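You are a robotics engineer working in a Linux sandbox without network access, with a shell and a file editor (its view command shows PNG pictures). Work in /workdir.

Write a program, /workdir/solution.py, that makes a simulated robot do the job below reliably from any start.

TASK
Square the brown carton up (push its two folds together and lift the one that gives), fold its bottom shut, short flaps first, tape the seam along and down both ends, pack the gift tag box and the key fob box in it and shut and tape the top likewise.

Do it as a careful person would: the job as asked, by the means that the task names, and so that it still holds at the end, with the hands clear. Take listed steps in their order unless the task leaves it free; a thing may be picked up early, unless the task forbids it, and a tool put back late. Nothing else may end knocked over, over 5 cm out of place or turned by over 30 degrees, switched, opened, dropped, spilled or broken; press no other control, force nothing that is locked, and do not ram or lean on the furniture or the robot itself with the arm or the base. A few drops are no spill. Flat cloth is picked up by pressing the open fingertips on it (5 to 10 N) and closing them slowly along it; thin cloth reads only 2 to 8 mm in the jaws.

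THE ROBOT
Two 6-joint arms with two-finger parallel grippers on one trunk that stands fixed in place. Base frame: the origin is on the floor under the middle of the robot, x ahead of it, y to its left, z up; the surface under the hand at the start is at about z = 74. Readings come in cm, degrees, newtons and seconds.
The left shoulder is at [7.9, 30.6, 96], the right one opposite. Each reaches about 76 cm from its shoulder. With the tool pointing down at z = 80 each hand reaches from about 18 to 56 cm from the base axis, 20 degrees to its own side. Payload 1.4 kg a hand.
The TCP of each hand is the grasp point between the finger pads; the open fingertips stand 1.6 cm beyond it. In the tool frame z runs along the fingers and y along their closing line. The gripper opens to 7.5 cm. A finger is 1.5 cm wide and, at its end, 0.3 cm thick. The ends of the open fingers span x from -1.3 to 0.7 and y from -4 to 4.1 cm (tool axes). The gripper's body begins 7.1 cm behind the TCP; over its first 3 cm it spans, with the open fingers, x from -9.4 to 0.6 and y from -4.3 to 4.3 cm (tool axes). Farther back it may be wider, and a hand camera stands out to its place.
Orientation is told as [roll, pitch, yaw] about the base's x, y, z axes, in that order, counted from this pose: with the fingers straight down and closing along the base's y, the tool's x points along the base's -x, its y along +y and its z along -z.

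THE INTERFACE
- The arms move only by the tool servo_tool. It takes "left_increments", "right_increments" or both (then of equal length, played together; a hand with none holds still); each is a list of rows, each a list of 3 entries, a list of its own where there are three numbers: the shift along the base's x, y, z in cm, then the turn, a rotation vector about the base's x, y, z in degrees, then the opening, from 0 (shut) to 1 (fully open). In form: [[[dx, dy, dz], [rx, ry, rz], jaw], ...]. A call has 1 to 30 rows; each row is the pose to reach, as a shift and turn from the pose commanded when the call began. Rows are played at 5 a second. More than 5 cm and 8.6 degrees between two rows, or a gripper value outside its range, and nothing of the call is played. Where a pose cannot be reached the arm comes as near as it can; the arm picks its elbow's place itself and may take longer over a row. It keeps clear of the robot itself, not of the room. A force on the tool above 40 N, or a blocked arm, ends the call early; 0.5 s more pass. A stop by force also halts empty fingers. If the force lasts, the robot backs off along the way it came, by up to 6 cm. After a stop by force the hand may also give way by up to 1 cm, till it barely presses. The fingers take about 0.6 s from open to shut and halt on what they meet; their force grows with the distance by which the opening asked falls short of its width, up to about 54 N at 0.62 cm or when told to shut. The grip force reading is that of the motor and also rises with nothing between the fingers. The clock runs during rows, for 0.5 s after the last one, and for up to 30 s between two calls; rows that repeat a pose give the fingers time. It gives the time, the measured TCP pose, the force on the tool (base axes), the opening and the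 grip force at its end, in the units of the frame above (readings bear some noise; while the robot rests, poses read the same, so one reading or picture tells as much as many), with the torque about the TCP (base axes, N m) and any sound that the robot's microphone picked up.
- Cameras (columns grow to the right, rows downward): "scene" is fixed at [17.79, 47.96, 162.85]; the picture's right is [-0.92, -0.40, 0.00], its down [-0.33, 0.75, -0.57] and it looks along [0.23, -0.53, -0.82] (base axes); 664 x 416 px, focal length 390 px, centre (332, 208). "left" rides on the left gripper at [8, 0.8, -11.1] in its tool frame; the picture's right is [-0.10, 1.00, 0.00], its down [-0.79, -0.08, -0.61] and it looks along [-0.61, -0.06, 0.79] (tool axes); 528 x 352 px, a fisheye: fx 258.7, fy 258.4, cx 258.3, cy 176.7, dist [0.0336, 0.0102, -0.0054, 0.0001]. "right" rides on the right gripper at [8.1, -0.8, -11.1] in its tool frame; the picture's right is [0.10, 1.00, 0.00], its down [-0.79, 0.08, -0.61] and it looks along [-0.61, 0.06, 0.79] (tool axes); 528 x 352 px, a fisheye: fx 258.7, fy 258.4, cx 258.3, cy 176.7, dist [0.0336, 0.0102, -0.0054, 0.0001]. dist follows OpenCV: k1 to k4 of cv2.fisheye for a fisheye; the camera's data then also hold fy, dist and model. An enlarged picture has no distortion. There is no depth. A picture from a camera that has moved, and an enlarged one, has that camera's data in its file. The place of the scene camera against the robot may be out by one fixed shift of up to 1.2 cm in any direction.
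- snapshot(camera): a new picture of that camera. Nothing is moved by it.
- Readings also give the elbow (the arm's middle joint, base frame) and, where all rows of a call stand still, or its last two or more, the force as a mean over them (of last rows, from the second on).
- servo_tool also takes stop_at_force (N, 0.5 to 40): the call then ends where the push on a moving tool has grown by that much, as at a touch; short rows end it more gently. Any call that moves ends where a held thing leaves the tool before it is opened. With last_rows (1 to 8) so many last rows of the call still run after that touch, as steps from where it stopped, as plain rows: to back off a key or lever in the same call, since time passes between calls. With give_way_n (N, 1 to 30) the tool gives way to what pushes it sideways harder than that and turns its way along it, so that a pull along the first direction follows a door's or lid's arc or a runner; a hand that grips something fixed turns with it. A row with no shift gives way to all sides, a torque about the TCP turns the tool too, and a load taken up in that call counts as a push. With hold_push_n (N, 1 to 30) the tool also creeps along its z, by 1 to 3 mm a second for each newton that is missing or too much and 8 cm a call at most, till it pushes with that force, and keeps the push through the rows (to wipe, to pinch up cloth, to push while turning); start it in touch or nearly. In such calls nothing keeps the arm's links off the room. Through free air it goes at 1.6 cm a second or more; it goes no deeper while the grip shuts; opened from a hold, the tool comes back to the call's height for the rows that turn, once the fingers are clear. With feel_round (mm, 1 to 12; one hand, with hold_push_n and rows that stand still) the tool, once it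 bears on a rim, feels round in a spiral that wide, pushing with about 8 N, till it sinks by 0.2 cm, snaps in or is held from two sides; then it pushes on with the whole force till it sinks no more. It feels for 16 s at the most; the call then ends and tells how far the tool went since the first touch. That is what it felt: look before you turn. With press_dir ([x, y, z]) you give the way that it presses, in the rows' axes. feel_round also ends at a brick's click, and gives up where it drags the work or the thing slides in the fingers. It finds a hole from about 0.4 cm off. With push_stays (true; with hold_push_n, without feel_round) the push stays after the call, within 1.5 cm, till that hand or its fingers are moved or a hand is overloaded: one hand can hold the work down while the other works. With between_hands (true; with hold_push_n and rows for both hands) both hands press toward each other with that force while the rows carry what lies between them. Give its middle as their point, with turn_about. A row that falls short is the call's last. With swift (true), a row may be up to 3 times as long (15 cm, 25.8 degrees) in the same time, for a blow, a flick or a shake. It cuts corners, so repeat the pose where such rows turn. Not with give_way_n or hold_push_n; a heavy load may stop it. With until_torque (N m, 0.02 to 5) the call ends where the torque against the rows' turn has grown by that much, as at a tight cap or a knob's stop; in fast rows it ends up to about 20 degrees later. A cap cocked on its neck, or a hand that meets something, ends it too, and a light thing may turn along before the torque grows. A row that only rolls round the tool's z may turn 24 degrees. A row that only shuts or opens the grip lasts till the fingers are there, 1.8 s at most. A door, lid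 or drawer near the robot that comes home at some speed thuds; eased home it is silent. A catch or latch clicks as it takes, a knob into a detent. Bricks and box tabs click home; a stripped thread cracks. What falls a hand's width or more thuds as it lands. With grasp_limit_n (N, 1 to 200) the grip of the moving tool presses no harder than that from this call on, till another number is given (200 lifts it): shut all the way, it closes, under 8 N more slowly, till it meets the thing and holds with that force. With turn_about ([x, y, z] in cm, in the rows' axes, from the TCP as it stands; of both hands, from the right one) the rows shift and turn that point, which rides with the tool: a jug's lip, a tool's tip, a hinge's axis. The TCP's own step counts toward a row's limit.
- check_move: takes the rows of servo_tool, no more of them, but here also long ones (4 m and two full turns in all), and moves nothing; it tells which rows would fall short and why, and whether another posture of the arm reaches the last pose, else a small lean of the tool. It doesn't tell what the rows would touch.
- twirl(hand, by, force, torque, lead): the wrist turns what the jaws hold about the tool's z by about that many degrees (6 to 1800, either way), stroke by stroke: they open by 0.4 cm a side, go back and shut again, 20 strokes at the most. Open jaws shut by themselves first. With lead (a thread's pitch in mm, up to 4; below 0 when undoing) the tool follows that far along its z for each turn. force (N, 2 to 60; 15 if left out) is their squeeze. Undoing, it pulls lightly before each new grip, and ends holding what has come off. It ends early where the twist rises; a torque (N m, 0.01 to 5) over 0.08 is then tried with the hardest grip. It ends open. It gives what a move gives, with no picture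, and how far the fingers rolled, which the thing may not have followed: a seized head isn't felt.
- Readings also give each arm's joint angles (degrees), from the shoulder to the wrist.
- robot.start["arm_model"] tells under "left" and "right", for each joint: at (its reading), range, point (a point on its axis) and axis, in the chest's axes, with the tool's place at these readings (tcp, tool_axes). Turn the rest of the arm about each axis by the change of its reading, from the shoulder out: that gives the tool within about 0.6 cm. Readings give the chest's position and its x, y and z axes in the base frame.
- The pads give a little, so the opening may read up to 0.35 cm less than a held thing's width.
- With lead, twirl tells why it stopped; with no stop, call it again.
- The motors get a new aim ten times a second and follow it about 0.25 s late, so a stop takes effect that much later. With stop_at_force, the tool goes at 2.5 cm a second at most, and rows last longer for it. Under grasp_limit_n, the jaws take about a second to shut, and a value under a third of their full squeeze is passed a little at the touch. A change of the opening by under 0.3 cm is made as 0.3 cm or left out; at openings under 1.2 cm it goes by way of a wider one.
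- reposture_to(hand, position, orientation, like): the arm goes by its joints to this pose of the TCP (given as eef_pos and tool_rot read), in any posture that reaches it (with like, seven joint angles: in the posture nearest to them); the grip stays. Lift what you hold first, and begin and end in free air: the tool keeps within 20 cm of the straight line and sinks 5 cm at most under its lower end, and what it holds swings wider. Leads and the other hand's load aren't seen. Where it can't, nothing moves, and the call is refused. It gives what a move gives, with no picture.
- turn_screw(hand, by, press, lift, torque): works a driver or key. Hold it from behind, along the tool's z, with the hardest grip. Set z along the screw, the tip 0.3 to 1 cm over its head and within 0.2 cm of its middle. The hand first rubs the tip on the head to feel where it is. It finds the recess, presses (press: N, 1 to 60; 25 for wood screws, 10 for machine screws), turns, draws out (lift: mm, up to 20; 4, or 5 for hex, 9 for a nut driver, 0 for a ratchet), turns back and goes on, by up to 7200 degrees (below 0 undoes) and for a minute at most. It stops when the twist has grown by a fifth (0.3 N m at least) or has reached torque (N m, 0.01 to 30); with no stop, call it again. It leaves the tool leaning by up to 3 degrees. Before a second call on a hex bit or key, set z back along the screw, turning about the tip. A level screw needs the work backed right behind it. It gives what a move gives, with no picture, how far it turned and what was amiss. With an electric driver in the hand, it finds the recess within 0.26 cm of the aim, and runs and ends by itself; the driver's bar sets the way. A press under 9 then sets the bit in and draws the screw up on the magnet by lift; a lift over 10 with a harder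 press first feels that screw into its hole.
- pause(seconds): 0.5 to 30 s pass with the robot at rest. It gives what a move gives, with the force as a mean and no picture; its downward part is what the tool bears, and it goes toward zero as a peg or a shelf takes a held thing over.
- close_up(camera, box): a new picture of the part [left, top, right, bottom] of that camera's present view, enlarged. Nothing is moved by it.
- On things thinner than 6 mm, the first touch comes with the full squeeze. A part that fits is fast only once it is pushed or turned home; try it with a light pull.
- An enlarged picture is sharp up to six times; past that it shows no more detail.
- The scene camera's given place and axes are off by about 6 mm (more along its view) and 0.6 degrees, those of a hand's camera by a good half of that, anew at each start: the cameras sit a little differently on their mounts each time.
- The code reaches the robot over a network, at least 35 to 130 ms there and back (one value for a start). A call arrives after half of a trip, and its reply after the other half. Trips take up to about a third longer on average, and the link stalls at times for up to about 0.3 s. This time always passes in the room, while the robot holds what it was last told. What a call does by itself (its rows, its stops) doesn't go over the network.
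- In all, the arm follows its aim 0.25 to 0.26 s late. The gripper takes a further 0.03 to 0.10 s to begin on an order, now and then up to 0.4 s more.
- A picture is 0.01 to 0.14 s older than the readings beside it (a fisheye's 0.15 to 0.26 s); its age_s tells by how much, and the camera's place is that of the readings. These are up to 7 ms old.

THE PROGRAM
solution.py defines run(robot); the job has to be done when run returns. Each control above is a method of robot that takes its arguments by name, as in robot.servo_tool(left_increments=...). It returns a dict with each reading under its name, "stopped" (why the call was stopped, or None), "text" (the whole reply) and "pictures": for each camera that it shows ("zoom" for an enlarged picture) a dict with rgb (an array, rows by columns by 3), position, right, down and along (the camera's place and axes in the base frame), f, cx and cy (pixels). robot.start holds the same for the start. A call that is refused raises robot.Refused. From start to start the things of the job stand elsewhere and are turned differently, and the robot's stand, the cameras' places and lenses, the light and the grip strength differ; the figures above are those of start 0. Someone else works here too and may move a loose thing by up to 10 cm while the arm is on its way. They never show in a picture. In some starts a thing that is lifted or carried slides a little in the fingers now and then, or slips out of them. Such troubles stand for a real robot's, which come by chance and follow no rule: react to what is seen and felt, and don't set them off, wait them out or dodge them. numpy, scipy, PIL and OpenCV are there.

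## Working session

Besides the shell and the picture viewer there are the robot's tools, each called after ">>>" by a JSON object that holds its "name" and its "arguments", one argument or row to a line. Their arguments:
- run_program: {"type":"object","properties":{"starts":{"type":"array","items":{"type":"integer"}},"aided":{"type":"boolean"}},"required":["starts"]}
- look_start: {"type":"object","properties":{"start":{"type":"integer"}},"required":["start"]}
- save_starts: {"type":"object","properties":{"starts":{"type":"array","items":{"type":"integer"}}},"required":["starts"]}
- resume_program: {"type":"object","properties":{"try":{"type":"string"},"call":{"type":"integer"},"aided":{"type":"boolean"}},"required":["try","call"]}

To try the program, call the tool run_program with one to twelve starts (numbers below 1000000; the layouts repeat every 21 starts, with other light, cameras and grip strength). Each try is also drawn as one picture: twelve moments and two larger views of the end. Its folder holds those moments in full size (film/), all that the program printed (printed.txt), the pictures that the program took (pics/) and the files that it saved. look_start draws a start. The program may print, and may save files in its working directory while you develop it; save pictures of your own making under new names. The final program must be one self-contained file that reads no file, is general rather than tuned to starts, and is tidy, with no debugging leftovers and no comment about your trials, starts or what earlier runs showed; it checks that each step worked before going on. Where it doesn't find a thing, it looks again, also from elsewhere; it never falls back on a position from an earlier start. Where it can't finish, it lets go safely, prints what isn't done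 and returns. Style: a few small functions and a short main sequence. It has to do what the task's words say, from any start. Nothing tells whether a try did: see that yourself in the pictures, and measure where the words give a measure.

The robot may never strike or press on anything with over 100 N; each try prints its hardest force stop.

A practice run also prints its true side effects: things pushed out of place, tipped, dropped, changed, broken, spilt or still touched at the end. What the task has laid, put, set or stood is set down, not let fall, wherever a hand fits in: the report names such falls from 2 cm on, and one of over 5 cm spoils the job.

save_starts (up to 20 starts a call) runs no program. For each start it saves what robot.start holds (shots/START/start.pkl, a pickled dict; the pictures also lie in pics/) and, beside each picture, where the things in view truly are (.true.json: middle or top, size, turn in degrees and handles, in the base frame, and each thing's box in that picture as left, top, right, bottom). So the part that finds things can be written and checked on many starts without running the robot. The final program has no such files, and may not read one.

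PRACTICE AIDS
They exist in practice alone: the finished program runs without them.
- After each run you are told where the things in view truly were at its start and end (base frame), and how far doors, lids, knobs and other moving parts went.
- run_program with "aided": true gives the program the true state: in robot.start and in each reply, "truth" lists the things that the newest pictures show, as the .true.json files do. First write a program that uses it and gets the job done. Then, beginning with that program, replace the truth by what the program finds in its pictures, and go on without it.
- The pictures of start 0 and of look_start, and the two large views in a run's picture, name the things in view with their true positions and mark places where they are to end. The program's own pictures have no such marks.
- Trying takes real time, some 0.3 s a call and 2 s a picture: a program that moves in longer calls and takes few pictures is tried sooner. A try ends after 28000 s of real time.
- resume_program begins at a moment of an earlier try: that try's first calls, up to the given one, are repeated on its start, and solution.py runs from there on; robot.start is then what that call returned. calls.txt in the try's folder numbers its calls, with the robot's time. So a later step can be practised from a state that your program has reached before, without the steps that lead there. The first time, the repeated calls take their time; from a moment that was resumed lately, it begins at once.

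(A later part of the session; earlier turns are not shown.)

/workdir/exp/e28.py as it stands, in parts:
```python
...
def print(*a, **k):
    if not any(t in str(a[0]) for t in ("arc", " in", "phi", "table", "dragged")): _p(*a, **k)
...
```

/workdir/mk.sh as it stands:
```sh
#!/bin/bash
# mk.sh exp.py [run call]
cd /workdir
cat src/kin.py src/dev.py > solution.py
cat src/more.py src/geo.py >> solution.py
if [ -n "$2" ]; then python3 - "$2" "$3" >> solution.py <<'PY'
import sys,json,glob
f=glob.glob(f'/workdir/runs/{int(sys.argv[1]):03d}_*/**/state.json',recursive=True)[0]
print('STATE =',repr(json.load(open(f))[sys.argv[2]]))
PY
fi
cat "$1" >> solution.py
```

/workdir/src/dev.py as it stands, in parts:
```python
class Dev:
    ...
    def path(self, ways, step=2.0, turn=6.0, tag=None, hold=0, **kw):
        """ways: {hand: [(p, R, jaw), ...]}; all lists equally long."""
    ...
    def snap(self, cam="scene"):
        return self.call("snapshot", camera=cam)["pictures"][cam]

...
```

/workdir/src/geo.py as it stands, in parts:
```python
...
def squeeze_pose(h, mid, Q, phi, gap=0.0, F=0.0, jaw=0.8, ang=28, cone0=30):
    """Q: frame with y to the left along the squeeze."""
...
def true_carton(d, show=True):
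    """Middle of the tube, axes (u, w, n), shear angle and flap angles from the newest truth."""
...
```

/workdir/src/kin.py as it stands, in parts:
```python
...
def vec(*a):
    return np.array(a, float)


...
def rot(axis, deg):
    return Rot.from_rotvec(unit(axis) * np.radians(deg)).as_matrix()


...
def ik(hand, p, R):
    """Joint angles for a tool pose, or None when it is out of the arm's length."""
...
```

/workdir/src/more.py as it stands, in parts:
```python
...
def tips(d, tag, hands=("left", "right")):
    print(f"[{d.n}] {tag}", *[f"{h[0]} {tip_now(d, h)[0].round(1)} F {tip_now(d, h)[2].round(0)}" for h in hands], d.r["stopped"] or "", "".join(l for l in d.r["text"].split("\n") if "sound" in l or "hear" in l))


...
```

```bash
cd /workdir; cat src/more.py src/geo.py exp/e22.py
```

```text
CAL = {6: {"right": [0.07, -0.53, 0.57, -1.58, 0.18, 1.87], "left": [-0.1, 0.6, 0.2, 1.0, -2.2, -0.9]},
       13: {"right": [-0.7, 0.2, -0.14, 0.4, -1.25, 0.8], "left": [1.4, 1.3, -0.46, 1.7, 2.35, 1.3]}}
SID = 6


def to_read(h, p, R):
    q = ik(h, np.array(p, float), R)
    assert q is not None, ("unreachable", h, p, to_rpy(R))
    assert margin(h, np.array(p, float), R) > 0, ("limit", h, p, q)
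    return fk(h, q - CAL[SID][h])[:2]


def to_true(h, p, R):
    return fk(h, ik(h, np.array(p, float), R) + CAL[SID][h])[:2]


def tgo(d, h, p, R, jaw=None, **kw):
    return d.go(h, *to_read(h, p, R), jaw, **kw)


def tpath(d, ways, **kw):
    return d.path({h: [(*to_read(h, w[0], w[1]), w[2] if len(w) > 2 else None) for w in ws] for h, ws in ways.items()}, **kw)


def touch(d, h, direction=-Z, depth=3.0, step=0.4, lag=0.45):
    for k in range(int(depth / step)):
        d.rel(h, np.array(direction) * step, step=0.2)
        e = (d.cmd[h][0] - d.p[h]) @ direction
        if e > lag:
            break
    return d.p[h].copy()


def look_pose(target, az, elev, dist, h="left"):
    """Tool pose whose camera looks at target from that direction."""
    along = rot(Z, az) @ rot(Y, elev) @ X
    R = aim(az, 90 - elev - 37.6)
    return np.array(target, float) - along * dist - R @ vec(8, 0, -11.1), R


ROLLER = vec(23.55, -3.35, 0)


def gun_axes(u, alpha):
    a = np.radians(alpha)
    xg, yg = -np.cos(a) * u - np.sin(a) * Z, -np.sin(a) * u + np.cos(a) * Z
    return np.column_stack([xg, yg, np.cross(xg, yg)])


def gun_tool(roller, G, grasp):
    gp, gR = grasp
    return np.array(roller, float) + G @ (np.array(gp) - ROLLER), G @ np.array(gR)


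def qerr(d, h):
    return ik(h, *d.cmd[h]) - ik(h, d.p[h], d.R[h])


def jac(h, q, point):
    p, R, P = fk(h, q)
    a = rot(Z, q[0]) @ Y
    a5 = -(rot(Z, q[0]) @ rot(Y, q[1] + q[2] - 90 + q[3]) @ Z)
    axes = [Z, a, a, a, a5, R[:, 2]]
    org = [base_of(h), P[0], P[1], P[2], P[3], P[3]]
    return np.array([np.cross(x, point - o) for x, o in zip(axes, org)]) / 100, np.array(axes)


K = vec(80, 80, 80, 10, 10, 10)
GUN_COM, GUN_W = vec(11, 1.2, 0), 4.3


def loaded(h, p, R, loads):
    """Command pose such that the hand sits at true p, R under the loads [(point, force)]."""
    q = ik(h, np.array(p, float), R)
    assert q is not None, ("unreachable", h, p, to_rpy(R))
    tau = sum(jac(h, q, pt)[0] @ np.array(f, float) for pt, f in loads)
    qc = q - CAL[SID][h] - np.degrees(tau / K)
    assert np.all(qc > LIMITS[:, 0]) and np.all(qc < LIMITS[:, 1]), ("limit", qc)
    return fk(h, qc)[:2]


def gun_cmd(d, roller, G, push=(0, 0, 0)):
    p, R = gun_tool(roller, G, d.mem["grasp"])
    roller = np.array(roller, float)
    return loaded("right", p, R, [(roller + G @ (GUN_COM - ROLLER), -Z * GUN_W), (roller, -np.array(push, float))])


def gun_now(d):
    gp, gR = map(np.array, d.mem["grasp"])
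    p, R = to_true("right", d.p["right"], d.R["right"])
    G = R @ gR.T
    roller = p + G @ (ROLLER - gp)
    q = ik("right", p, R)
    tau = -np.radians(qerr(d, "right")) * K - jac("right", q, roller + G @ (GUN_COM - ROLLER))[0] @ (-Z * GUN_W)
    W = 1 / vec(.5, .6, .5, .08, .08, .06)
    F = np.linalg.lstsq(jac("right", q, roller)[0] * W[:, None], tau * W, rcond=None)[0]
    return roller, G, F


def gun_show(d, tag):
    roller, G, F = gun_now(d)
    print(f"[{d.n}] {tag} roller", roller.round(1), "alpha", round(np.degrees(np.arctan2(-G[2, 0], G[2, 1])), 1), "axis", G[:, 2].round(2), "Fext", F.round(1), d.r["right_finger_gap"], d.r["stopped"] or "",
          [l for l in d.r["text"].split("\n") if "sound" in l or "hear" in l] or "")


TIP = vec(-0.3, 0, 1.6)


OFF = {"left": TIP, "right": TIP}


def tip_cmd(h, tip, R, push=(0, 0, 0), jaw=None):
    return (*loaded(h, np.array(tip, float) - R @ OFF[h], R, [(np.array(tip, float), -np.array(push, float))]), jaw)


def tip_now(d, h):
    p, R = to_true(h, d.p[h], d.R[h])
    tip = p + R @ OFF[h]
    q = ik(h, p, R)
    W = 1 / vec(.5, .6, .5, .08, .08, .06)
    F = np.linalg.lstsq(jac(h, q, tip)[0] * W[:, None], -np.radians(qerr(d, h)) * K * W, rcond=None)[0]
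    return tip, R, F


def tips(d, tag, hands=("left", "right")):
    print(f"[{d.n}] {tag}", *[f"{h[0]} {tip_now(d, h)[0].round(1)} F {tip_now(d, h)[2].round(0)}" for h in hands], d.r["stopped"] or "", "".join(l for l in d.r["text"].split("\n") if "sound" in l or "hear" in l))


def scene_of(d):
    sc = {k: np.array(v) for k, v in d.mem["sc"].items()}; sc["rgb"] = np.zeros((416, 664, 3))
    return sc


def body(d):
    t = d.truth["brown carton"]
    return {k: t[k] for k in ("centre", "yaw", "tilt")}



def settle(d, goals, n=4, tol=0.04):
    """goals: {hand: (tip, R)}; nudges the command until the measured tip is there."""
    off = {h: np.zeros(3) for h in goals}
    for k in range(n):
        d.path({h: [tip_cmd(h, g[0] + off[h], g[1])] for h, g in goals.items()}, step=0.5, hold=1)
        e = {h: g[0] - tip_now(d, h)[0] for h, g in goals.items()}
        if max(abs(x[2]) for x in e.values()) < tol: break
        for h in goals: off[h] += e[h] * 0.9
    return off


def hand_points(jaw=0.0):
    """Surface points of the gripper in the tool frame: (fingers, rest)."""
    zs, xs, ys = [1.6, -0.8, -2, -3.4, -4.7, -5.6, -6.6], [-0.7, -2.8, -3.8, -5, -7, -9.5, -9.5], [.25, .6, 1, 1.6, 2.2, 2.6, 2.6]
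    fing = []
    for z in np.arange(1.6, -6.7, -0.5):
        x0, t = np.interp(-z, -np.array(zs), xs), np.interp(-z, -np.array(zs), ys)
        for x in np.linspace(x0, 0.65, int((0.65 - x0) / 0.6) + 2):
            for y in (0, t):
                fing += [(x, s * (3.75 * jaw + y), z) for s in (-1, 1)]
    rest = [(x, y, z) for x in np.linspace(-9.5, .6, 15) for y in np.linspace(-4.3, 4.3, 13) for z in (-7, -8.2, -9.4) if abs(y) > 4 or x < -9 or x > .5 or z == -7]
    rest += [(-4.4 + r * np.cos(a), r * np.sin(a), z) for a in np.arange(0, 6.28, .3) for z in np.arange(-10, -22.1, -.8) for r in [2.9 if z > -15 else 3.6]]
    rest += [(x, 0, -12.5) for x in np.arange(-1, 8, .5)] + [(8.5 + a, b, -12.5 + c) for a, c in ((1.6, 0), (-1.6, 0), (0, 1.6), (0, -1.6), (.8, .8), (.8, -.8)) for b in (-1.9, 0, 1.9)]
    return np.array(fing), np.array(rest)


T = 0.35


def carton_panels(c, A, theta=90, flaps=None):
    """c: front wall's middle; A: columns u (along the front wall), w (toward the top), n (into the carton). Boxes (name, centre, axes, half)."""
    flaps = flaps or {}
    u, w, n = A.T
    t = np.radians(theta)
    s = u * np.cos(t) + n * np.sin(t)
    L = c - 11 * u + n * T / 2
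    out = []
    for name, a, e, ln, hh, inward in (("F", L, u, 22, 5.05, n), ("R", L + 22 * u, s, 15, 4.7, np.cross(s, w)), ("B", L + 15 * s, u, 22, 5.05, -n), ("L", L, s, 15, 4.7, -np.cross(s, w))):
        mid = a + e * ln / 2 - inward * T / 2
        out.append((name, mid, np.column_stack([e, w, inward]), vec(ln / 2, hh, T / 2)))
        for end, sg in (("B", -1), ("T", 1)):
            f = np.radians(flaps.get(name + end + "F", 0))
            dd = sg * w * np.cos(f) + inward * np.sin(f)
            out.append((name + end + "F", mid + sg * w * hh + dd * 3.8, np.column_stack([e, dd, np.cross(e, dd)]), vec(ln / 2 - .3, 3.8, T / 2)))
    return out


def box_dist(P, box):
    q = np.abs((P - box[1]) @ box[2]) - box[3]


def clearance(p, R, jaw, boxes, skip_tip=1.0):
    fing, rest = hand_points(jaw)
    out = {}
    for part, P in (("fing", fing[fing[:, 2] < 1.6 - skip_tip]), ("body", rest)):
        P = P @ R.T + p
        dd = [(round(float(box_dist(P, b).min()), 1), b[0]) for b in boxes] + [(round(float(P[:, 2].min() - 74), 1), "table")]
        out[part] = min(dd)
    return out


def frame_from_truth(d):
    """Front wall's middle and axes from whichever truth entries are in view."""
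    t = d.truth
    C = t["brown carton"]
    return np.array(C["centre"]), C


def squeeze_pose(h, mid, Q, phi, gap=0.0, F=0.0, jaw=0.8, ang=28, cone0=30):
    """Q: frame with y to the left along the squeeze."""
    s = 1 if h == "left" else -1
    a = np.radians(ang)
    R = Q @ rot(Y, phi + cone0) @ tool_axes(vec(np.sin(a), -s * np.cos(a), 0), x=vec(np.cos(a), s * np.sin(a), 0))
    y = Q[:, 1] * s
    tip = mid + y * (11.35 + gap)
    return (*loaded(h, tip - R @ vec(-0.6, 0, 1.6), R, [(tip, y * F)]), jaw)


NAMES = {"F": "brown carton", "R": "brown carton right wall", "B": "brown carton back wall", "L": "brown carton left wall"}
for _s, _n in (("F", "front"), ("R", "right"), ("B", "back"), ("L", "left")):
    NAMES[_s + "BF"], NAMES[_s + "TF"] = f"brown carton {_n} bottom flap", f"brown carton {_n} top flap"


def true_carton(d, show=True):
    """Middle of the tube, axes (u, w, n), shear angle and flap angles from the newest truth."""
    S = d.seen
    now = lambda k: S[NAMES[k]]["now"]
    th = [now(k) if k != "B" else 180 - now(k) for k in "LRB" if NAMES[k] in S]
    theta = th[0] if th else d.mem.get("theta", 90)
    d.mem["theta"] = theta
    flaps = {k: now(k) for k in NAMES if len(k) == 3 and NAMES[k] in S}
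    B = carton_panels(np.zeros(3), np.eye(3), theta, flaps)
    mid = np.mean([b[1] for b in B if len(b[0]) == 1], 0)
    M = np.array([b[1] - mid for b in B if NAMES[b[0]] in S]); P = np.array([S[NAMES[b[0]]]["centre"] for b in B if NAMES[b[0]] in S])
    A = Rot.align_vectors(P - P.mean(0), M - M.mean(0))[0].as_matrix()
    c = P.mean(0) - A @ M.mean(0)
    if show:
        print(f"   [{d.n}] carton", c.round(1), "u", A[:, 0], "w", A[:, 1], "th", theta, {k: v for k, v in flaps.items() if abs(v) > 2}, "res", np.abs(M @ A.T + c - P).max().round(2), len(P))
    return c, A, theta, flaps


def square_up(d):
    t = d.truth["brown carton inside"]; u = rot(Z, t["yaw"]) @ X; v = np.cross(Z, u)
    c = np.array(t["top"]) + v * 4.45; c[2] = 74.3
    TL = TR = 35
    base = rot(Z, t["yaw"] + 90) @ aim(0, 0)
    RL, RR = rot(v, -TL) @ base, rot(v, TR) @ base
    L = c - u * 11.0; H = c + u * 11.0
    d.path({"left": [tip_cmd("left", L - u * 1.5 + Z * 14, RL, jaw=0), tip_cmd("left", L - u * 1.5 + Z * 1.5, RL)],
            "right": [tip_cmd("right", H + u * 15.5 + Z * 6, RR, jaw=0), tip_cmd("right", H + u * 16.5 + Z * 1.5, RR)]})
    d.path({"left": [tip_cmd("left", L - u * 1.5, RL), tip_cmd("left", L - u * 1.5, RL, [0, 0, -5])],
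            "right": [tip_cmd("right", H + u * 16.5, RR), tip_cmd("right", H + u * 16.5, RR, [0, 0, -5])]}, step=0.5); tips(d, "table")
    L[2], H[2] = tip_now(d, "left")[0][2], tip_now(d, "right")[0][2] + 0.75
    d.path({"left": [tip_cmd("left", L - u * 1.5 + Z * .4, RL)], "right": [tip_cmd("right", H + u * 16.5 + Z * .4, RR)]}, step=0.5)
    off = settle(d, {"left": (L - u * 1 + Z * 0.05, RL), "right": (H + u * 16, RR)})
    d.path({"left": [tip_cmd("left", L + u * 0.6 + off["left"], RL, -Z)], "right": [tip_cmd("right", H + u * 14.4 + off["right"], RR)]}, step=0.3); tips(d, f"in")
    L, H = tip_now(d, "left")[0], tip_now(d, "right")[0] - u * 15
    def way(t, F, tl=TL, tr=TR, r=15):
        a = np.radians(t)
        p = H + u * (r * np.cos(a)) + Z * r * np.sin(a)
        n = unit(p - L)
        return tip_cmd("left", L, rot(v, -tl) @ base, n * F - Z * 2), tip_cmd("right", p, rot(v, tr) @ base, -n * F)
    def at(*ws):
        ws = [way(*w) for w in ws]
        d.path({"left": [w[0] for w in ws], "right": [w[1] for w in ws]}, step=0.7, turn=4); tips(d, "arc")
        print(angles(d).get("LW"))
        return angles(d).get("LW")
    at((0, 6))
    for F in (15, 20, 26):
        if at((5, F)) > 3.5: break
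    else:
        raise SystemExit
    at((8, F * .8), (12, 8, TL, TR - 4), (18, 6, TL, TR - 8), (30, 5, TL, 20), (45, 4, TL, 15), (60, 3, TL, 10), (75, 3, 40, 10), (90, 3, 45, 10))
    at(*[(t, 0, 58, 10, 14.3) for t in (90, 100, 110, 120, 130, 137)])
    at(*[(t, 0, 58, 10, 14.3) for t in (130, 120, 110, 100, 90, 80, 70)])
    d.path({"left": [(d.cmd["left"][0] - u * 3 + Z * 1, None), (d.cmd["left"][0] - u * 3 + Z * 8, None)], "right": [(d.cmd["right"][0] + u * 2, None), (d.cmd["right"][0] + u * 3, None)]})


def drag(d, goal):
    C = d.truth["brown carton"]
    c = np.array(C["centre"]); u = rot(Z, C["yaw"]) @ X
    R = aim(0, 5)
    m = c + u * 7.5; m[2] = 75.3
    d.path({"right": [tip_cmd("right", m + Z * 12, R, jaw=1), tip_cmd("right", m + Z * 1.5, R)]})
    d.path({"right": [tip_cmd("right", m, R), tip_cmd("right", m, R, [0, 0, -6])]}, step=0.5)
    m2 = m + vec(*goal, c[2]) - c
    d.path({"right": [tip_cmd("right", m2, R, unit(m2 - m) * 2.5 - Z * 6)]}, step=1); tips(d, "dragged", ["right"])
    m2 = tip_now(d, "right")[0]
    d.path({"right": [tip_cmd("right", m2, R), tip_cmd("right", m2 + Z * 6, R), tip_cmd("right", m2 + Z * 8 - Y * 15, R)]}, step=1)
    d.snap(); print(body(d))


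def shift_box(d, name, az, tilt, goal, az2, h="left"):
    b = np.array(d.truth[name]["centre"]) + Z * 1.0
    g = vec(*goal, b[2])
    R, R2 = aim(az, tilt), aim(az2, tilt)
    tpath(d, {h: [(b + Z * 10, R, 1), (b, R, 1)]})
    d.go(h, jaw=0, hold=4, grasp_limit_n=12)
    tpath(d, {h: [(b + Z * 1.5, R), (g + Z * 1.5, R2), (g + Z * .1, R2)]})
    d.go(h, jaw=1, hold=4, grasp_limit_n=200)
    tpath(d, {h: [(g + Z * 8 - X * 3, R2)]})
SID = 13
def run(robot):
    d = Dev(robot)
    d.mem["sc"] = {k: v for k, v in robot.start["pictures"]["scene"].items() if k != "rgb"}
    shift_box(d, "key fob box", -45, 35, (63, 30), 0)
    shift_box(d, "gift tag box", 21, 45, (65, 19), 0)
    tgo(d, "left", vec(42, 22, 92), aim(0, 10))
    drag(d, (43, 0)); d.tell("box"); square_up(d)
    d.snap(); c, A, th, fl = true_carton(d)
    both = lambda *a, **k: {h: [squeeze_pose(h, *a, cone0=33, ang=24, **k)] for h in ("left", "right")}
    yaw = np.degrees(np.arctan2(A[1, 1], A[0, 1]))
    Q = rot(Z, yaw)
    d.path(both(c + Z * 2, Q, 0, gap=4)); d.path(both(c, Q, 0, gap=2), step=1)
    d.path(both(c, Q, 0, F=8), step=0.7); tips(d, "grip"); true_carton(d)
    m2 = vec(41, -1, 0)
    for phi in (0, 10, 20, 30, 40, 50, 60, 70, 80, 90):
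        p = c + (m2 - c) * phi / 90; p[2] = 75.2 + 7.85 * np.cos(np.radians(phi)) + 12.65 * np.sin(np.radians(phi))
        d.path(both(p, rot(Z, yaw * (1 - phi / 90)), phi, F=8), step=0.7, turn=4); tips(d, f"phi {phi}")
        if abs(true_carton(d)[2] - 90) > 10: return
    p[2] = 86.6
    d.path(both(p, np.eye(3), 90, F=8), step=0.5); tips(d, "down"); true_carton(d)
    d.path(both(p, np.eye(3), 90, gap=1.5), step=0.7); tips(d, "off")
    d.snap(); true_carton(d)
```

View /workdir/start0/pics/000_scene.png

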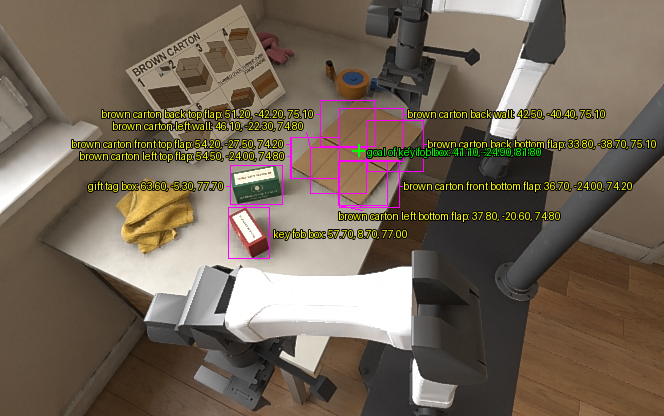

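```bash
cd /workdir; ls runs/043_start13 runs/043_start13/*/ | head -60; cat runs/043_start13/printed.txt | cut -c1-260 | tail -40; cat shots/13/pics/*scene*.true.json | head -c 7000
```

```text
runs/043_start13:
calls.txt
film
film.png
pics
printed.txt
solution.py
state.json

runs/043_start13/film/:
00_0s.png
01_14s.png
02_22s.png
03_35s.png
04_46s.png
05_46s.png
06_57s.png
07_62s.png
08_76s.png
09_83s.png
10_89s.png
11_96s.png

runs/043_start13/pics/:
000_left.json
000_left.png
000_right.json
000_right.png
000_scene.json
000_scene.png
023_scene.json
023_scene.png
045_scene.json
045_scene.png
[14] dragged r [42.7 -7.3 75.3] F [ 0. -2.  6.]  
{'centre': [42.7, -0.2, 74.2], 'yaw': -90.0, 'tilt': 0}
      gift tag box {'centre': [64.8, 18.5, 77.7], 'yaw': -91.0, 'tilt': 0, 'foot_top_z': [74.0, 81.5]}
      key fob box {'centre': [62.5, 29.4, 77.0], 'yaw': -91.0, 'tilt': 0, 'foot_top_z': [74.0, 80.0]}
[18] table l [42.3 12.8 73.5] F [-0.  0.  3.] r [ 42.8 -27.9  74. ] F [ 0. -0.  4.]  
[24] in l [42.8 11.2 73.5] F [-0.  4.  5.] r [ 42.7 -25.7  75.1] F [-0. -1. -0.]  
[25] arc l [42.8 11.1 73.6] F [0. 6. 2.] r [ 42.5 -25.5  75.1] F [-0. -5. -1.]  
2.0
[26] arc l [42.8 10.9 73.7] F [ 0. 14.  1.] r [ 42.3 -25.1  76.1] F [ -0. -13.  -0.]  
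5.5
[28] arc l [43.1 11.5 73.6] F [0. 4. 1.] r [ 42.8 -10.9  89.9] F [ 0. -2.  1.]  
87.9
[29] arc l [43.  11.6 73.5] F [0. 2. 2.] r [42.5 -1.3 85.8] F [-0. -2.  4.]  
135.0
[30] arc l [43.  11.6 73.5] F [0. 2. 2.] r [ 42.4 -15.7  88.7] F [-0. -0.  1.]  
73.9
   [32] carton [42.3 -2.8 81.5] u [-0.02 -1.    0.  ] w [ 1.   -0.02  0.  ] th 70.9 {} res 0.07 10
[35] grip l [42.5  8.3 81.8] F [-1.  8.  1.] r [ 42.4 -14.1  82.3] F [ -3. -10.   3.]  
   [35] carton [42.6 -2.9 81.9] u [ 0. -1. -0.] w [1. 0. 0.] th 88.6 {} res 0.08 10
[36] phi 0 l [42.2  8.4 82.5] F [-1.  8.  0.] r [ 42.1 -14.1  82.8] F [-1. -8.  0.]  
   [36] carton [42.4 -2.9 82.5] u [ 0.01 -1.   -0.01] w [ 1.    0.01 -0.02] th 89.1 {} res 0.06 10
[37] phi 10 l [42.1  8.6 84.6] F [-0.  7. -0.] r [ 41.7 -14.   84.8] F [-2. -9.  1.]  
   [37] carton [41.9 -2.7 84.4] u [-0.01 -1.   -0.02] w [ 0.98 -0.   -0.19] th 89.4 {} res 0.06 10
[38] phi 20 l [41.7  7.9 87.2] F [ 1.  3. -0.] r [ 41.3 -12.8  86.7] F [ 1. -2. -2.]  
   [38] carton [42.5 -1.8 84.8] u [ 0.11 -0.95  0.29] w [ 0.99  0.12 -0.  ] th 62.4 {} res 0.08 10
{"time_s": 0.0, "things": [{"name": "brown carton", "centre": [45.3, -11.9, 74.2], "size": [22.0, 10.1, 0.4], "yaw": -90.0, "tilt": 0, "foot_top_z": [74.0, 74.3]}, {"name": "gift tag box", "centre": [62.5, 8.4, 77.7], "size": [5.2, 12.5, 7.5], "yaw": -69.0, "tilt": 0, "foot_top_z": [74.0, 81.5], "box": [252, 198, 295, 225]}, {"name": "brown carton inside", "top": [40.9, -11.9, 81.8], "size": [20.8, 13.8], "yaw": -90.0}, {"name": "key fob box", "centre": [48.1, 21.5, 77.0], "size": [5.0, 11.0, 6.0], "yaw": -135.0, "tilt": 0, "foot_top_z": [74.0, 80.0], "box": [284, 240, 306, 275]}, {"name": "brown carton back bottom flap", "centre": [36.4, -26.9, 75.1], "handles": [[33.4, -30.4, 75.1]], "moves": "turns",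 "axis": [0.0, -1.0, 0.0], "pivot": [40.2, -26.9, 75.1], "now": 0.0, "shut_open": [90.0, 0.0], "box": [368, 136, 410, 188]}, {"name": "brown carton back wall", "centre": [45.3, -26.9, 75.1], "moves": "turns", "axis": [-1.0, 0.0, 0.0], "pivot": [45.2, -37.9, 74.9], "now": 178.0, "shut_open": [90.0, 0.0], "box": [339, 127, 390, 182]}, {"name": "brown carton back top flap", "centre": [54.2, -27.0, 75.1], "handles": [[57.1, -27.0, 75.1]], "moves": "turns", "axis": [0.0, 1.0, 0.0], "pivot": [50.3, -26.9, 75.1], "now": 0.0, "shut_open": [90.0, 0.0], "box": [319, 122, 362, 172]}, {"name": "blue tape gun", "centre": [59.5, -46.9, 76.9], "size": [30.7, 12.5, 5.8], "yaw": -22.0, "tilt": 0, "foot_top_z": [74.0, 79.8], "handles": [[50.1, -44.9, 76.9]], "box": [325, 67, 385, 123]}]}
```

```bash
cd /workdir; for r in 024 025 026 027 028 029 030 031 032 033 034 035 036 044 045 046; do echo "== $r"; grep -h "carton \[" runs/${r}_*/printed.txt | cut -c1-120 | head -14; done
```

```text
== 024
== 025
== 026
== 027
== 028
== 029
== 030
== 031
== 032
== 033
== 034
== 035
== 036
== 044
   [38] carton [42.3 -2.9 85.4] u [ 0.   -1.   -0.02] w [ 1.    0.   -0.02] th 89.9 {} res 0.08 10
   [39] carton [42.3 -2.8 88.2] u [ 0.   -1.   -0.02] w [ 1.    0.   -0.02] th 90.1 {} res 0.07 10
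   [40] carton [46.3  0.1 88.5] u [-0.   -1.   -0.01] w [ 1.   -0.   -0.01] th 89.9 {} res 0.06 10
   [41] carton [40.4 -2.8 88.3] u [ 0.   -1.   -0.01] w [ 1.    0.01 -0.02] th 89.6 {} res 0.06 10
   [42] carton [42.3 -2.8 85.3] u [-0.01 -1.   -0.01] w [ 1.   -0.   -0.02] th 89.7 {} res 0.06 10
   [43] carton [42.3 -2.8 85.2] u [-0.   -1.   -0.01] w [ 1.   -0.   -0.05] th 89.9 {} res 0.06 10
   [44] carton [42.3 -2.8 85.2] u [-0.   -1.   -0.02] w [ 1.   -0.   -0.09] th 90.1 {} res 0.06 10
   [45] carton [42.2 -2.8 85.2] u [-0.   -1.   -0.02] w [ 0.99  0.   -0.12] th 90.1 {} res 0.07 10
   [46] carton [42.2 -2.8 85.2] u [-0.   -1.   -0.02] w [ 0.99 -0.   -0.15] th 90.2 {} res 0.06 10
   [47] carton [42.3 -2.8 85.2] u [-0.01 -1.   -0.02] w [ 0.98 -0.   -0.18] th 90.1 {} res 0.06 10
   [48] carton [42.2 -2.8 85.2] u [-0.01 -1.   -0.02] w [ 0.98 -0.   -0.22] th 90.0 {} res 0.07 10
   [49] carton [41.9 -2.8 81.9] u [-0.01 -1.   -0.  ] w [ 1.   -0.01  0.  ] th 88.7 {} res 0.07 10
   [50] carton [42.  -2.8 81.9] u [-0. -1. -0.] w [ 1. -0.  0.] th 88.3 {} res 0.06 10
   [51] carton [42.  -2.7 81.9] u [ 0. -1. -0.] w [1. 0. 0.] th 87.9 {} res 0.07 10
== 045
   [52] carton [42.1 -2.7 81.9] u [ 0.02 -1.    0.  ] w [1.   0.02 0.  ] th 87.4 {} res 0.06 12
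   [54] carton [42.6 -3.8 81.7] u [ 0.04 -1.    0.  ] w [1.   0.04 0.  ] th 77.8 {} res 0.07 12
   [61] carton [43.1 -2.4 81.7] u [ 0.08 -1.   -0.  ] w [1.   0.08 0.  ] th 77.7 {} res 0.06 12
   [71] carton [44.8 -2.2 81.7] u [ 0.1 -1.   0. ] w [1.  0.1 0. ] th 77.7 {} res 0.07 12
   [83] carton [44.3 -3.4 81.7] u [-0.01 -1.   -0.  ] w [ 1.   -0.01  0.  ] th 77.7 {} res 0.06 12
   [93] carton [43.2 -0.6 81.4] u [ 0.06 -1.   -0.  ] w [1.   0.06 0.  ] th 70.0 {} res 0.09 12
== 046
   [104] carton [44.4 -2.7 81.7] u [ 0.06 -1.   -0.  ] w [1.   0.06 0.  ] th 77.7 {} res 0.06 12
   [120] carton [45.3 -0.1 81.3] u [ 0.16 -0.99  0.  ] w [ 0.99  0.16 -0.  ] th 68.6 {} res 0.07 12
```

View /workdir/runs/043_start13/pics/023_scene.png

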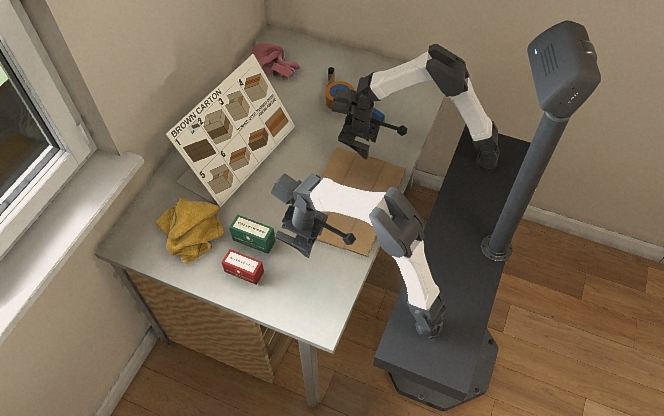

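```bash
cd /workdir; cat > exp/e30.py <<'E'
SID = 13
def run(robot):
    d = Dev(robot)
    both = lambda *a, **k: {h: [squeeze_pose(h, *a, cone0=33, ang=24, **k)] for h in ("left", "right")}
    c = vec(42.3,-2.8,82.7)
    d.path(both(c + Z*7, np.eye(3), 0, F=8), step=0.7); tips(d, "up"); true_carton(d)
    for phi in (5,10,13,16,20, 30, 40, 50, 60, 70, 80, 90):
        p = c + Z*7 + (vec(41,-1,90.5)-c-Z*7)*phi/90
        d.path(both(p, np.eye(3), phi, F=8), step=0.7, turn=4); tips(d, f"phi {phi}")
        if abs(true_carton(d)[2] - 90) > 10: return
    p[2] = 86.6
    d.path(both(p, np.eye(3), 90, F=8), step=0.5); tips(d, "down"); true_carton(d)
    d.path(both(p, np.eye(3), 90, gap=1.5), step=0.7); tips(d, "off")
    d.snap(); true_carton(d)
E
./mk.sh exp/e30.py 43 36
```

```text
(no output)
```

>>> {"name": "resume_program", "arguments": {
  "try": "runs/043_start13",
  "call": 36,
  "aided": true
}}

```text
start 13: the program ran to its end; ended at 98 s after 4 calls; force stops 0; side effects: carton right is still touched; carton left is still touched; picture: runs/049_start13/film.png
truly, at the start (base frame, cm): brown carton middle [45.3, -11.9, 74.2], turned -90.0 degrees; gift tag box middle [62.5, 8.4, 77.7], turned -69.0 degrees; brown carton inside top [40.9, -11.9, 81.8], turned -90.0 degrees; key fob box middle [48.1, 21.5, 77.0], turned -135.0 degrees; brown carton back bottom flap middle [36.4, -26.9, 75.1], turned to 0.0 degrees (shut 90.0, open 0.0); brown carton back wall middle [45.3, -26.9, 75.1], turned to 178.0 degrees (shut 90.0, open 0.0); brown carton back top flap middle [54.2, -27.0, 75.1], turned to 0.0 degrees (shut 90.0, open 0.0); blue tape gun middle [59.5, -46.9, 76.9], turned -22.0 degrees
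truly, at the end (base frame, cm): brown carton middle [39.9, -2.2, 79.2], turned -92.0 degrees; gift tag box middle [64.8, 18.5, 77.7], turned -91.0 degrees; key fob box middle [62.5, 29.4, 77.0], turned -91.0 degrees; brown carton left wall middle [41.8, 8.3, 89.6], turned to 103.6 degrees (shut 90.0, open 0.0); brown carton right wall middle [41.0, -13.3, 83.8], turned to 103.6 degrees (shut 90.0, open 0.0); brown carton left top flap middle [50.1, 8.3, 88.0], turned to 1.3 degrees (shut 90.0, open 0.0); brown carton left bottom flap middle [33.4, 8.1, 91.3], turned to 0.0 degrees (shut 90.0, open 0.0); brown carton right bottom flap middle [32.7, -13.4, 85.5], turned to -0.0 degrees (shut 90.0, open 0.0); brown carton right top flap middle [49.3, -13.1, 82.2], turned to -0.0 degrees (shut 90.0, open 0.0); brown carton back wall middle [42.9, -2.8, 94.3], turned to 76.4 degrees (shut 90.0, open 0.0); brown carton back bottom flap middle [34.2, -2.9, 96.0], turned to 0.0 degrees (shut 90.0, open 0.0); brown carton back top flap middle [51.6, -2.6, 92.6], turned to -0.4 degrees (shut 90.0, open 0.0); brown carton front bottom flap middle [31.2, -2.4, 80.9], turned to 0.2 degrees (shut 90.0, open 0.0); brown carton front top flap middle [48.6, -2.1, 77.6], turned to 2.0 degrees (shut 90.0, open 0.0); blue tape gun middle [59.5, -46.9, 76.9], turned -22.0 degrees; leaflet middle [86.3, -10.6, 87.3], turned -100.0 degrees
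truly, parts that move: brown carton back bottom flap turns from 90 (shut) to 0 (open) degrees: 0 at the start, 0 to 0 on the way, 0 at the end; brown carton back wall turns from 90 (shut) to 0 (open) degrees: 178 at the start, 76.4 to 178 on the way, 76.4 at the end; brown carton back top flap turns from 90 (shut) to 0 (open) degrees: 0 at the start, -0.4 to 0 on the way, -0.4 at the end; brown carton left wall turns from 90 (shut) to 0 (open) degrees: 89.1 at the start, 89.1 to 103.6 on the way, 103.6 at the end; brown carton right wall turns from 90 (shut) to 0 (open) degrees: 89.1 at the start, 89.1 to 103.6 on the way, 103.6 at the end; brown carton right bottom flap turns from 90 (shut) to 0 (open) degrees: -0 at the start, -0 to -0 on the way, -0 at the end; brown carton left top flap turns from 90 (shut) to 0 (open) degrees: 1.3 at the start, 1.3 to 1.3 on the way, 1.3 at the end; brown carton left bottom flap turns from 90 (shut) to 0 (open) degrees: 0 at the start, 0 to 0 on the way, 0 at the end
[37] up l [42.1  8.4 89.2] F [-1.  8.  0.] r [ 42.1 -14.1  89.2] F [-1. -8. -1.]  
   [37] carton [42.2 -2.9 88.9] u [ 0.02 -1.   -0.02] w [ 1.    0.02 -0.02] th 90.0 {} res 0.07 12
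[38] phi 5 l [42.   8.5 89.2] F [-0.  7.  0.] r [ 42.1 -14.1  89.3] F [-1. -8. -0.]  
   [38] carton [42.1 -2.8 88.9] u [ 0.02 -1.   -0.02] w [ 0.99  0.02 -0.1 ] th 89.8 {} res 0.06 12
[39] phi 10 l [42.   8.6 89.3] F [ 0.  6. -0.] r [ 42.1 -13.9  89.2] F [ 1. -6. -0.]  
   [39] carton [42.1 -2.7 88.9] u [ 0.02 -1.   -0.02] w [ 0.98  0.02 -0.18] th 89.7 {} res 0.05 12
[40] phi 13 l [41.9  8.4 89.6] F [0. 6. 0.] r [ 41.7 -13.5  89.3] F [ 1. -5. -1.]  
   [40] carton [41.4 -2.5 86.7] u [-0.03 -0.96 -0.26] w [ 0.98  0.02 -0.2 ] th 103.4 {} res 0.06 12
```

```bash
cd /workdir; cat > exp/e31.py <<'E'
SID = 13
def run(robot):
    d = Dev(robot)
    both = lambda *a, **k: {h: [squeeze_pose(h, *a, cone0=33, ang=24, **k)] for h in ("left", "right")}
    c = vec(42.3,-2.8,82.7) + Z*7
    d.path(both(c, np.eye(3), 0, F=8), step=0.7); tips(d, "up"); true_carton(d)
    for yaw in (8, 14, 18, 8, 0):
        try: w = both(c, rot(Z,yaw), 0, F=8)
        except AssertionError as e: print(e); continue
        d.path(w, step=0.7, turn=4); tips(d, f"yaw {yaw}")
        if abs(true_carton(d)[2] - 90) > 10: return
    for phi in (-5,-10,-13,-16,-20, -25,-30):
        d.path(both(c, np.eye(3), phi, F=8), step=0.7, turn=4); tips(d, f"phi {phi}")
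        if abs(true_carton(d)[2] - 90) > 10: return
E
./mk.sh exp/e31.py 43 36; grep -v "carton \[" runs/044_start13/printed.txt | cut -c1-200; cat runs/049_start13/calls.txt | tail -5 | cut -c1-400
```

```text
[38] [0, 0, 3] l [42.2  8.4 85.6] F [-0.  7. -0.] r [ 42.  -14.1  85.6] F [-1. -8. -0.]  
[39] [0, 0, 6] l [42.3  8.4 88.6] F [ 0.  7. -0.] r [ 42.  -14.1  88.6] F [-0. -7. -0.]  
[40] [4, 3, 6] l [46.3 11.4 88.6] F [ 0.  7. -0.] r [ 46.  -11.1  88.8] F [-1. -8. -0.]  
[41] [-2, 0, 6] l [40.3  8.5 88.6] F [-1.  8. -0.] r [ 40.1 -14.1  88.7] F [ 0. -7. -1.]  
[42] [0, 0, 3] l [42.4  8.4 85.4] F [ 1.  6. -1.] r [ 42.  -14.1  85.6] F [-0. -7. -0.]  
[43] phi 2 l [42.3  8.4 85.4] F [ 0.  7. -0.] r [ 42.  -14.   85.6] F [ 0. -7. -0.]  
[44] phi 4 l [42.3  8.4 85.4] F [ 0.  7. -0.] r [ 42.  -14.1  85.5] F [-0. -7. -1.]  
[45] phi 6 l [42.3  8.5 85.5] F [ 0.  7. -0.] r [ 41.9 -14.   85.5] F [-0. -7. -1.]  
[46] phi 8 l [42.3  8.4 85.5] F [ 1.  7. -0.] r [ 41.9 -14.1  85.5] F [-0. -7.  0.]  
[47] phi 10 l [42.4  8.4 85.4] F [ 1.  6. -0.] r [ 41.9 -14.1  85.6] F [-0. -7. -0.]  
[48] phi 12 l [42.3  8.4 85.4] F [ 1.  6. -1.] r [ 41.9 -14.1  85.5] F [-0. -7. -0.]  
[49] phi 14 l [42.3  8.4 85.5] F [ 1.  6. -1.] r [ 42.  -14.1  85.7] F [-0. -7. -0.]  
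[50] phi 16 l [42.5  8.3 86. ] F [-0.  7.  0.] r [ 42.  -14.1  85.7] F [-0. -7. -0.]  
[51] phi 18 l [42.5  8.4 85.9] F [0. 7. 0.] r [ 42.  -14.1  85.6] F [ 0. -7.  0.]  
[52] phi 20 l [42.4  8.4 85.8] F [0. 7. 0.] r [ 42.  -14.1  85.6] F [-0. -7. -0.]  
[53] phi 22 l [42.4  8.3 85.8] F [1. 7. 1.] r [ 42.1 -14.1  85.7] F [ 1. -7. -0.]  
[54] phi 24 l [42.4  8.4 85.9] F [0. 7. 0.] r [ 42.1 -14.1  85.7] F [ 0. -7. -0.]  
[55] phi 26 l [42.5  8.3 86. ] F [0. 7. 0.] r [ 42.1 -14.2  85.7] F [-0. -7. -0.]  
[56] phi 28 l [42.4  8.3 86. ] F [1. 7. 0.] r [ 42.1 -14.2  85.7] F [-0. -8.  0.]  
[57] phi 30 l [42.3  8.2 86.2] F [-0.  8.  1.] r [ 42.1 -14.2  85.7] F [-0. -8. -0.]  
[58] phi 32 l [41.5  6.9 87.1] F [-0.  2.  1.] r [ 41.3 -12.7  86.5] F [ 0. -2. -0.]  
36 93.0 s servo_tool
37 95.6 s servo_tool
38 96.6 s servo_tool
39 97.5 s servo_tool
40 98.3 s servo_tool
```

>>> {"name": "resume_program", "arguments": {
  "try": "runs/043_start13",
  "call": 36,
  "aided": true
}}

```text
start 13: the program crashed; ended at 102 s after 8 calls; force stops 0; side effects: carton right is still touched; carton left is still touched; picture: runs/050_start13/film.png
truly, at the start (base frame, cm): brown carton middle [45.3, -11.9, 74.2], turned -90.0 degrees; gift tag box middle [62.5, 8.4, 77.7], turned -69.0 degrees; brown carton inside top [40.9, -11.9, 81.8], turned -90.0 degrees; key fob box middle [48.1, 21.5, 77.0], turned -135.0 degrees; brown carton back bottom flap middle [36.4, -26.9, 75.1], turned to 0.0 degrees (shut 90.0, open 0.0); brown carton back wall middle [45.3, -26.9, 75.1], turned to 178.0 degrees (shut 90.0, open 0.0); brown carton back top flap middle [54.2, -27.0, 75.1], turned to 0.0 degrees (shut 90.0, open 0.0); blue tape gun middle [59.5, -46.9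, 76.9], turned -22.0 degrees
truly, at the end (base frame, cm): brown carton middle [44.5, -2.7, 81.7], turned -89.0 degrees; gift tag box middle [64.8, 18.5, 77.7], turned -91.0 degrees; key fob box middle [62.5, 29.4, 77.0], turned -91.0 degrees; brown carton left wall middle [42.4, 8.4, 89.2], turned to 90.0 degrees (shut 90.0, open 0.0); brown carton right wall middle [42.7, -14.0, 89.0], turned to 90.0 degrees (shut 90.0, open 0.0); brown carton right bottom flap middle [34.5, -14.1, 86.8], turned to -0.0 degrees (shut 90.0, open 0.0); brown carton left top flap middle [50.6, 8.4, 91.4], turned to 1.3 degrees (shut 90.0, open 0.0); brown carton left bottom flap middle [34.2, 8.3, 87.1], turned to 0.0 degrees (shut 90.0, open 0.0); brown carton right top flap middle [50.9, -13.9, 91.2], turned to -0.0 degrees (shut 90.0, open 0.0); brown carton back wall middle [40.6, -2.9, 96.5], turned to 90.0 degrees (shut 90.0, open 0.0); brown carton back bottom flap middle [32.0, -3.0, 94.3], turned to 0.0 degrees (shut 90.0, open 0.0); brown carton back top flap middle [49.2, -2.8, 98.8], turned to -0.4 degrees (shut 90.0, open 0.0); brown carton front bottom flap middle [35.9, -2.8, 79.4], turned to 0.2 degrees (shut 90.0, open 0.0); brown carton front top flap middle [53.1, -2.6, 84.0], turned to 0.1 degrees (shut 90.0, open 0.0); blue tape gun middle [59.5, -46.9, 76.9], turned -22.0 degrees; leaflet middle [86.3, -10.6, 87.3], turned -100.0 degrees
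truly, parts that move: brown carton back bottom flap turns from 90 (shut) to 0 (open) degrees: 0 at the start, 0 to 0 on the way, 0 at the end; brown carton back wall turns from 90 (shut) to 0 (open) degrees: 178 at the start, 89.8 to 178 on the way, 90 at the end; brown carton back top flap turns from 90 (shut) to 0 (open) degrees: 0 at the start, -0.4 to 0 on the way, -0.4 at the end; brown carton left wall turns from 90 (shut) to 0 (open) degrees: 89.1 at the start, 89.1 to 90.2 on the way, 90 at the end; brown carton right wall turns from 90 (shut) to 0 (open) degrees: 89.1 at the start, 89.1 to 90.2 on the way, 90 at the end; brown carton right bottom flap turns from 90 (shut) to 0 (open) degrees: -0 at the start, -0 to -0 on the way, -0 at the end; brown carton left top flap turns from 90 (shut) to 0 (open) degrees: 1.3 at the start, 1.3 to 1.3 on the way, 1.3 at the end; brown carton left bottom flap turns from 90 (shut) to 0 (open) degrees: 0 at the start, 0 to 0 on the way, 0 at the end
1.] r [ 43.7 -14.   89.4] F [ 0. -8. -0.]  
   [38] carton [42.3 -2.8 89. ] u [ 0.14 -0.99 -0.01] w [ 0.99  0.14 -0.02] th 89.8 {} res 0.05 12
('limit', array([   1.94,   24.36,  123.98,   11.07,  -78.92, -127.31]))
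('limit', array([   1.9 ,   30.44,  112.56,   33.87,  -78.84, -144.63]))
[39] yaw 8 l [40.8  8.4 89.3] F [-0.  6. -1.] r [ 43.7 -14.   89.4] F [ 1. -8. -0.]  
   [39] carton [42.3 -2.8 89. ] u [ 0.14 -0.99 -0.01] w [ 0.99  0.14 -0.02] th 89.8 {} res 0.05 12
[40] yaw 0 l [42.1  8.5 89.4] F [-1.  8.  0.] r [ 42.3 -14.1  89.4] F [-1. -8. -0.]  
   [40] carton [42.3 -2.9 89.1] u [ 0.02 -1.   -0.02] w [ 1.    0.02 -0.02] th 90.2 {} res 0.06 12
[41] phi -5 l [42.2  8.4 89.5] F [-1.  7. -0.] r [ 42.3 -14.1  89.5] F [-1. -8. -0.]  
   [41] carton [42.4 -2.8 89.2] u [ 0.02 -1.   -0.01] w [1.   0.02 0.07] th 89.8 {} res 0.06 12
[42] phi -10 l [42.4  8.5 89.5] F [-0.  7. -1.] r [ 42.3 -14.1  89.6] F [-0. -8. -0.]  
   [42] carton [42.5 -2.8 89.2] u [ 0.01 -1.   -0.01] w [0.99 0.01 0.15] th 89.9 {} res 0.06 12
[43] phi -13 l [42.2  8.5 89.3] F [-1.  8. -0.] r [ 42.4 -14.   89.5] F [ 0. -7. -1.]  
   [43] carton [42.5 -2.8 89.1] u [ 0.02 -1.   -0.  ] w [0.98 0.02 0.2 ] th 89.5 {} res 0.08 12
[44] phi -16 l [42.3  8.5 89.4] F [-1.  8. -1.] r [ 42.3 -14.   89.5] F [-0. -7. -1.]  
   [44] carton [42.6 -2.8 89.1] u [ 0.01 -1.   -0.01] w [0.97 0.01 0.26] th 90.0 {} res 0.06 12
Traceback (most recent call last):
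  File "solution.py", line 577, in run
    d.path(both(c, np.eye(3), phi, F=8), step=0.7, turn=4); tips(d, f"phi {phi}")
           ~~~~^^^^^^^^^^^^^^^^^^^^^^^^
  File "solution.py", line 568, in <lambda>
    both = lambda *a, **k: {h: [squeeze_pose(h, *a, cone0=33, ang=24, **k)] for h in ("left", "right")}
                                ~~~~~~~~~~~~^^^^^^^^^^^^^^^^^^^^^^^^^^^^^^
  File "solution.py", line 478, in squeeze_pose
    return (*loaded(h, tip - R @ vec(-0.6, 0, 1.6), R, [(tip, y * F)]), jaw)
             ~~~~~~^^^^^^^^^^^^^^^^^^^^^^^^^^^^^^^^^^^^^^^^^^^^^^^^^^^
  File "solution.py", line 340, in loaded
    assert np.all(qc > LIMITS[:, 0]) and np.all(qc < LIMITS[:, 1]), ("limit", qc)
           ^^^^^^^^^^^^^^^^^^^^^^^^^^^^^^^^^^^^^^^^^^^^^^^^^^^^^^^
AssertionError: ('limit', array([-17.34,  30.97, 154.6 , -90.36,  54.99,  83.63]))
```

```bash
cd /workdir; cat > exp/e32.py <<'E'
SID = 13
def run(robot):
    d = Dev(robot)
    c = vec(42.3,-2.8,81.85)
    def both(p, cone, ang=24, **k): return {h: [squeeze_pose(h, p, np.eye(3), 0, cone0=cone, ang=ang, **k)] for h in ("left", "right")}
    prev = (33, 24, .8)
    for cone, ang, jaw in ((42,24,.8),(50,24,.8),(60,24,.8),(80,24,.8),(80,24,.3),(80,40,.8),(80,60,.8),(80,10,.8),(33,24,.8)):
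        d.path(both(c, prev[0], prev[1], jaw=prev[2], F=8), step=0.7)
        d.path(both(c, prev[0], prev[1], jaw=prev[2], gap=1.0), step=0.7)
        try: ws = [both(c, cone, ang, jaw=jaw, gap=1.0), both(c, cone, ang, jaw=jaw, F=8), both(c+Z*2.5, cone, ang, jaw=jaw, F=8)]
        except AssertionError as e: print(cone, ang, e); continue
        d.path(ws[0], step=0.7); d.path(ws[1], step=0.7); d.path(ws[2], step=.7, hold=4)
        tips(d, f"{cone} {ang} {jaw}"); true_carton(d); print("    ", d.r["left_finger_gap"], d.r["right_finger_gap"], ik("left", d.p["left"], d.R["left"]).round())
        prev = cone, ang, jaw
E
./mk.sh exp/e32.py 43 36
```

```text
(no output)
```

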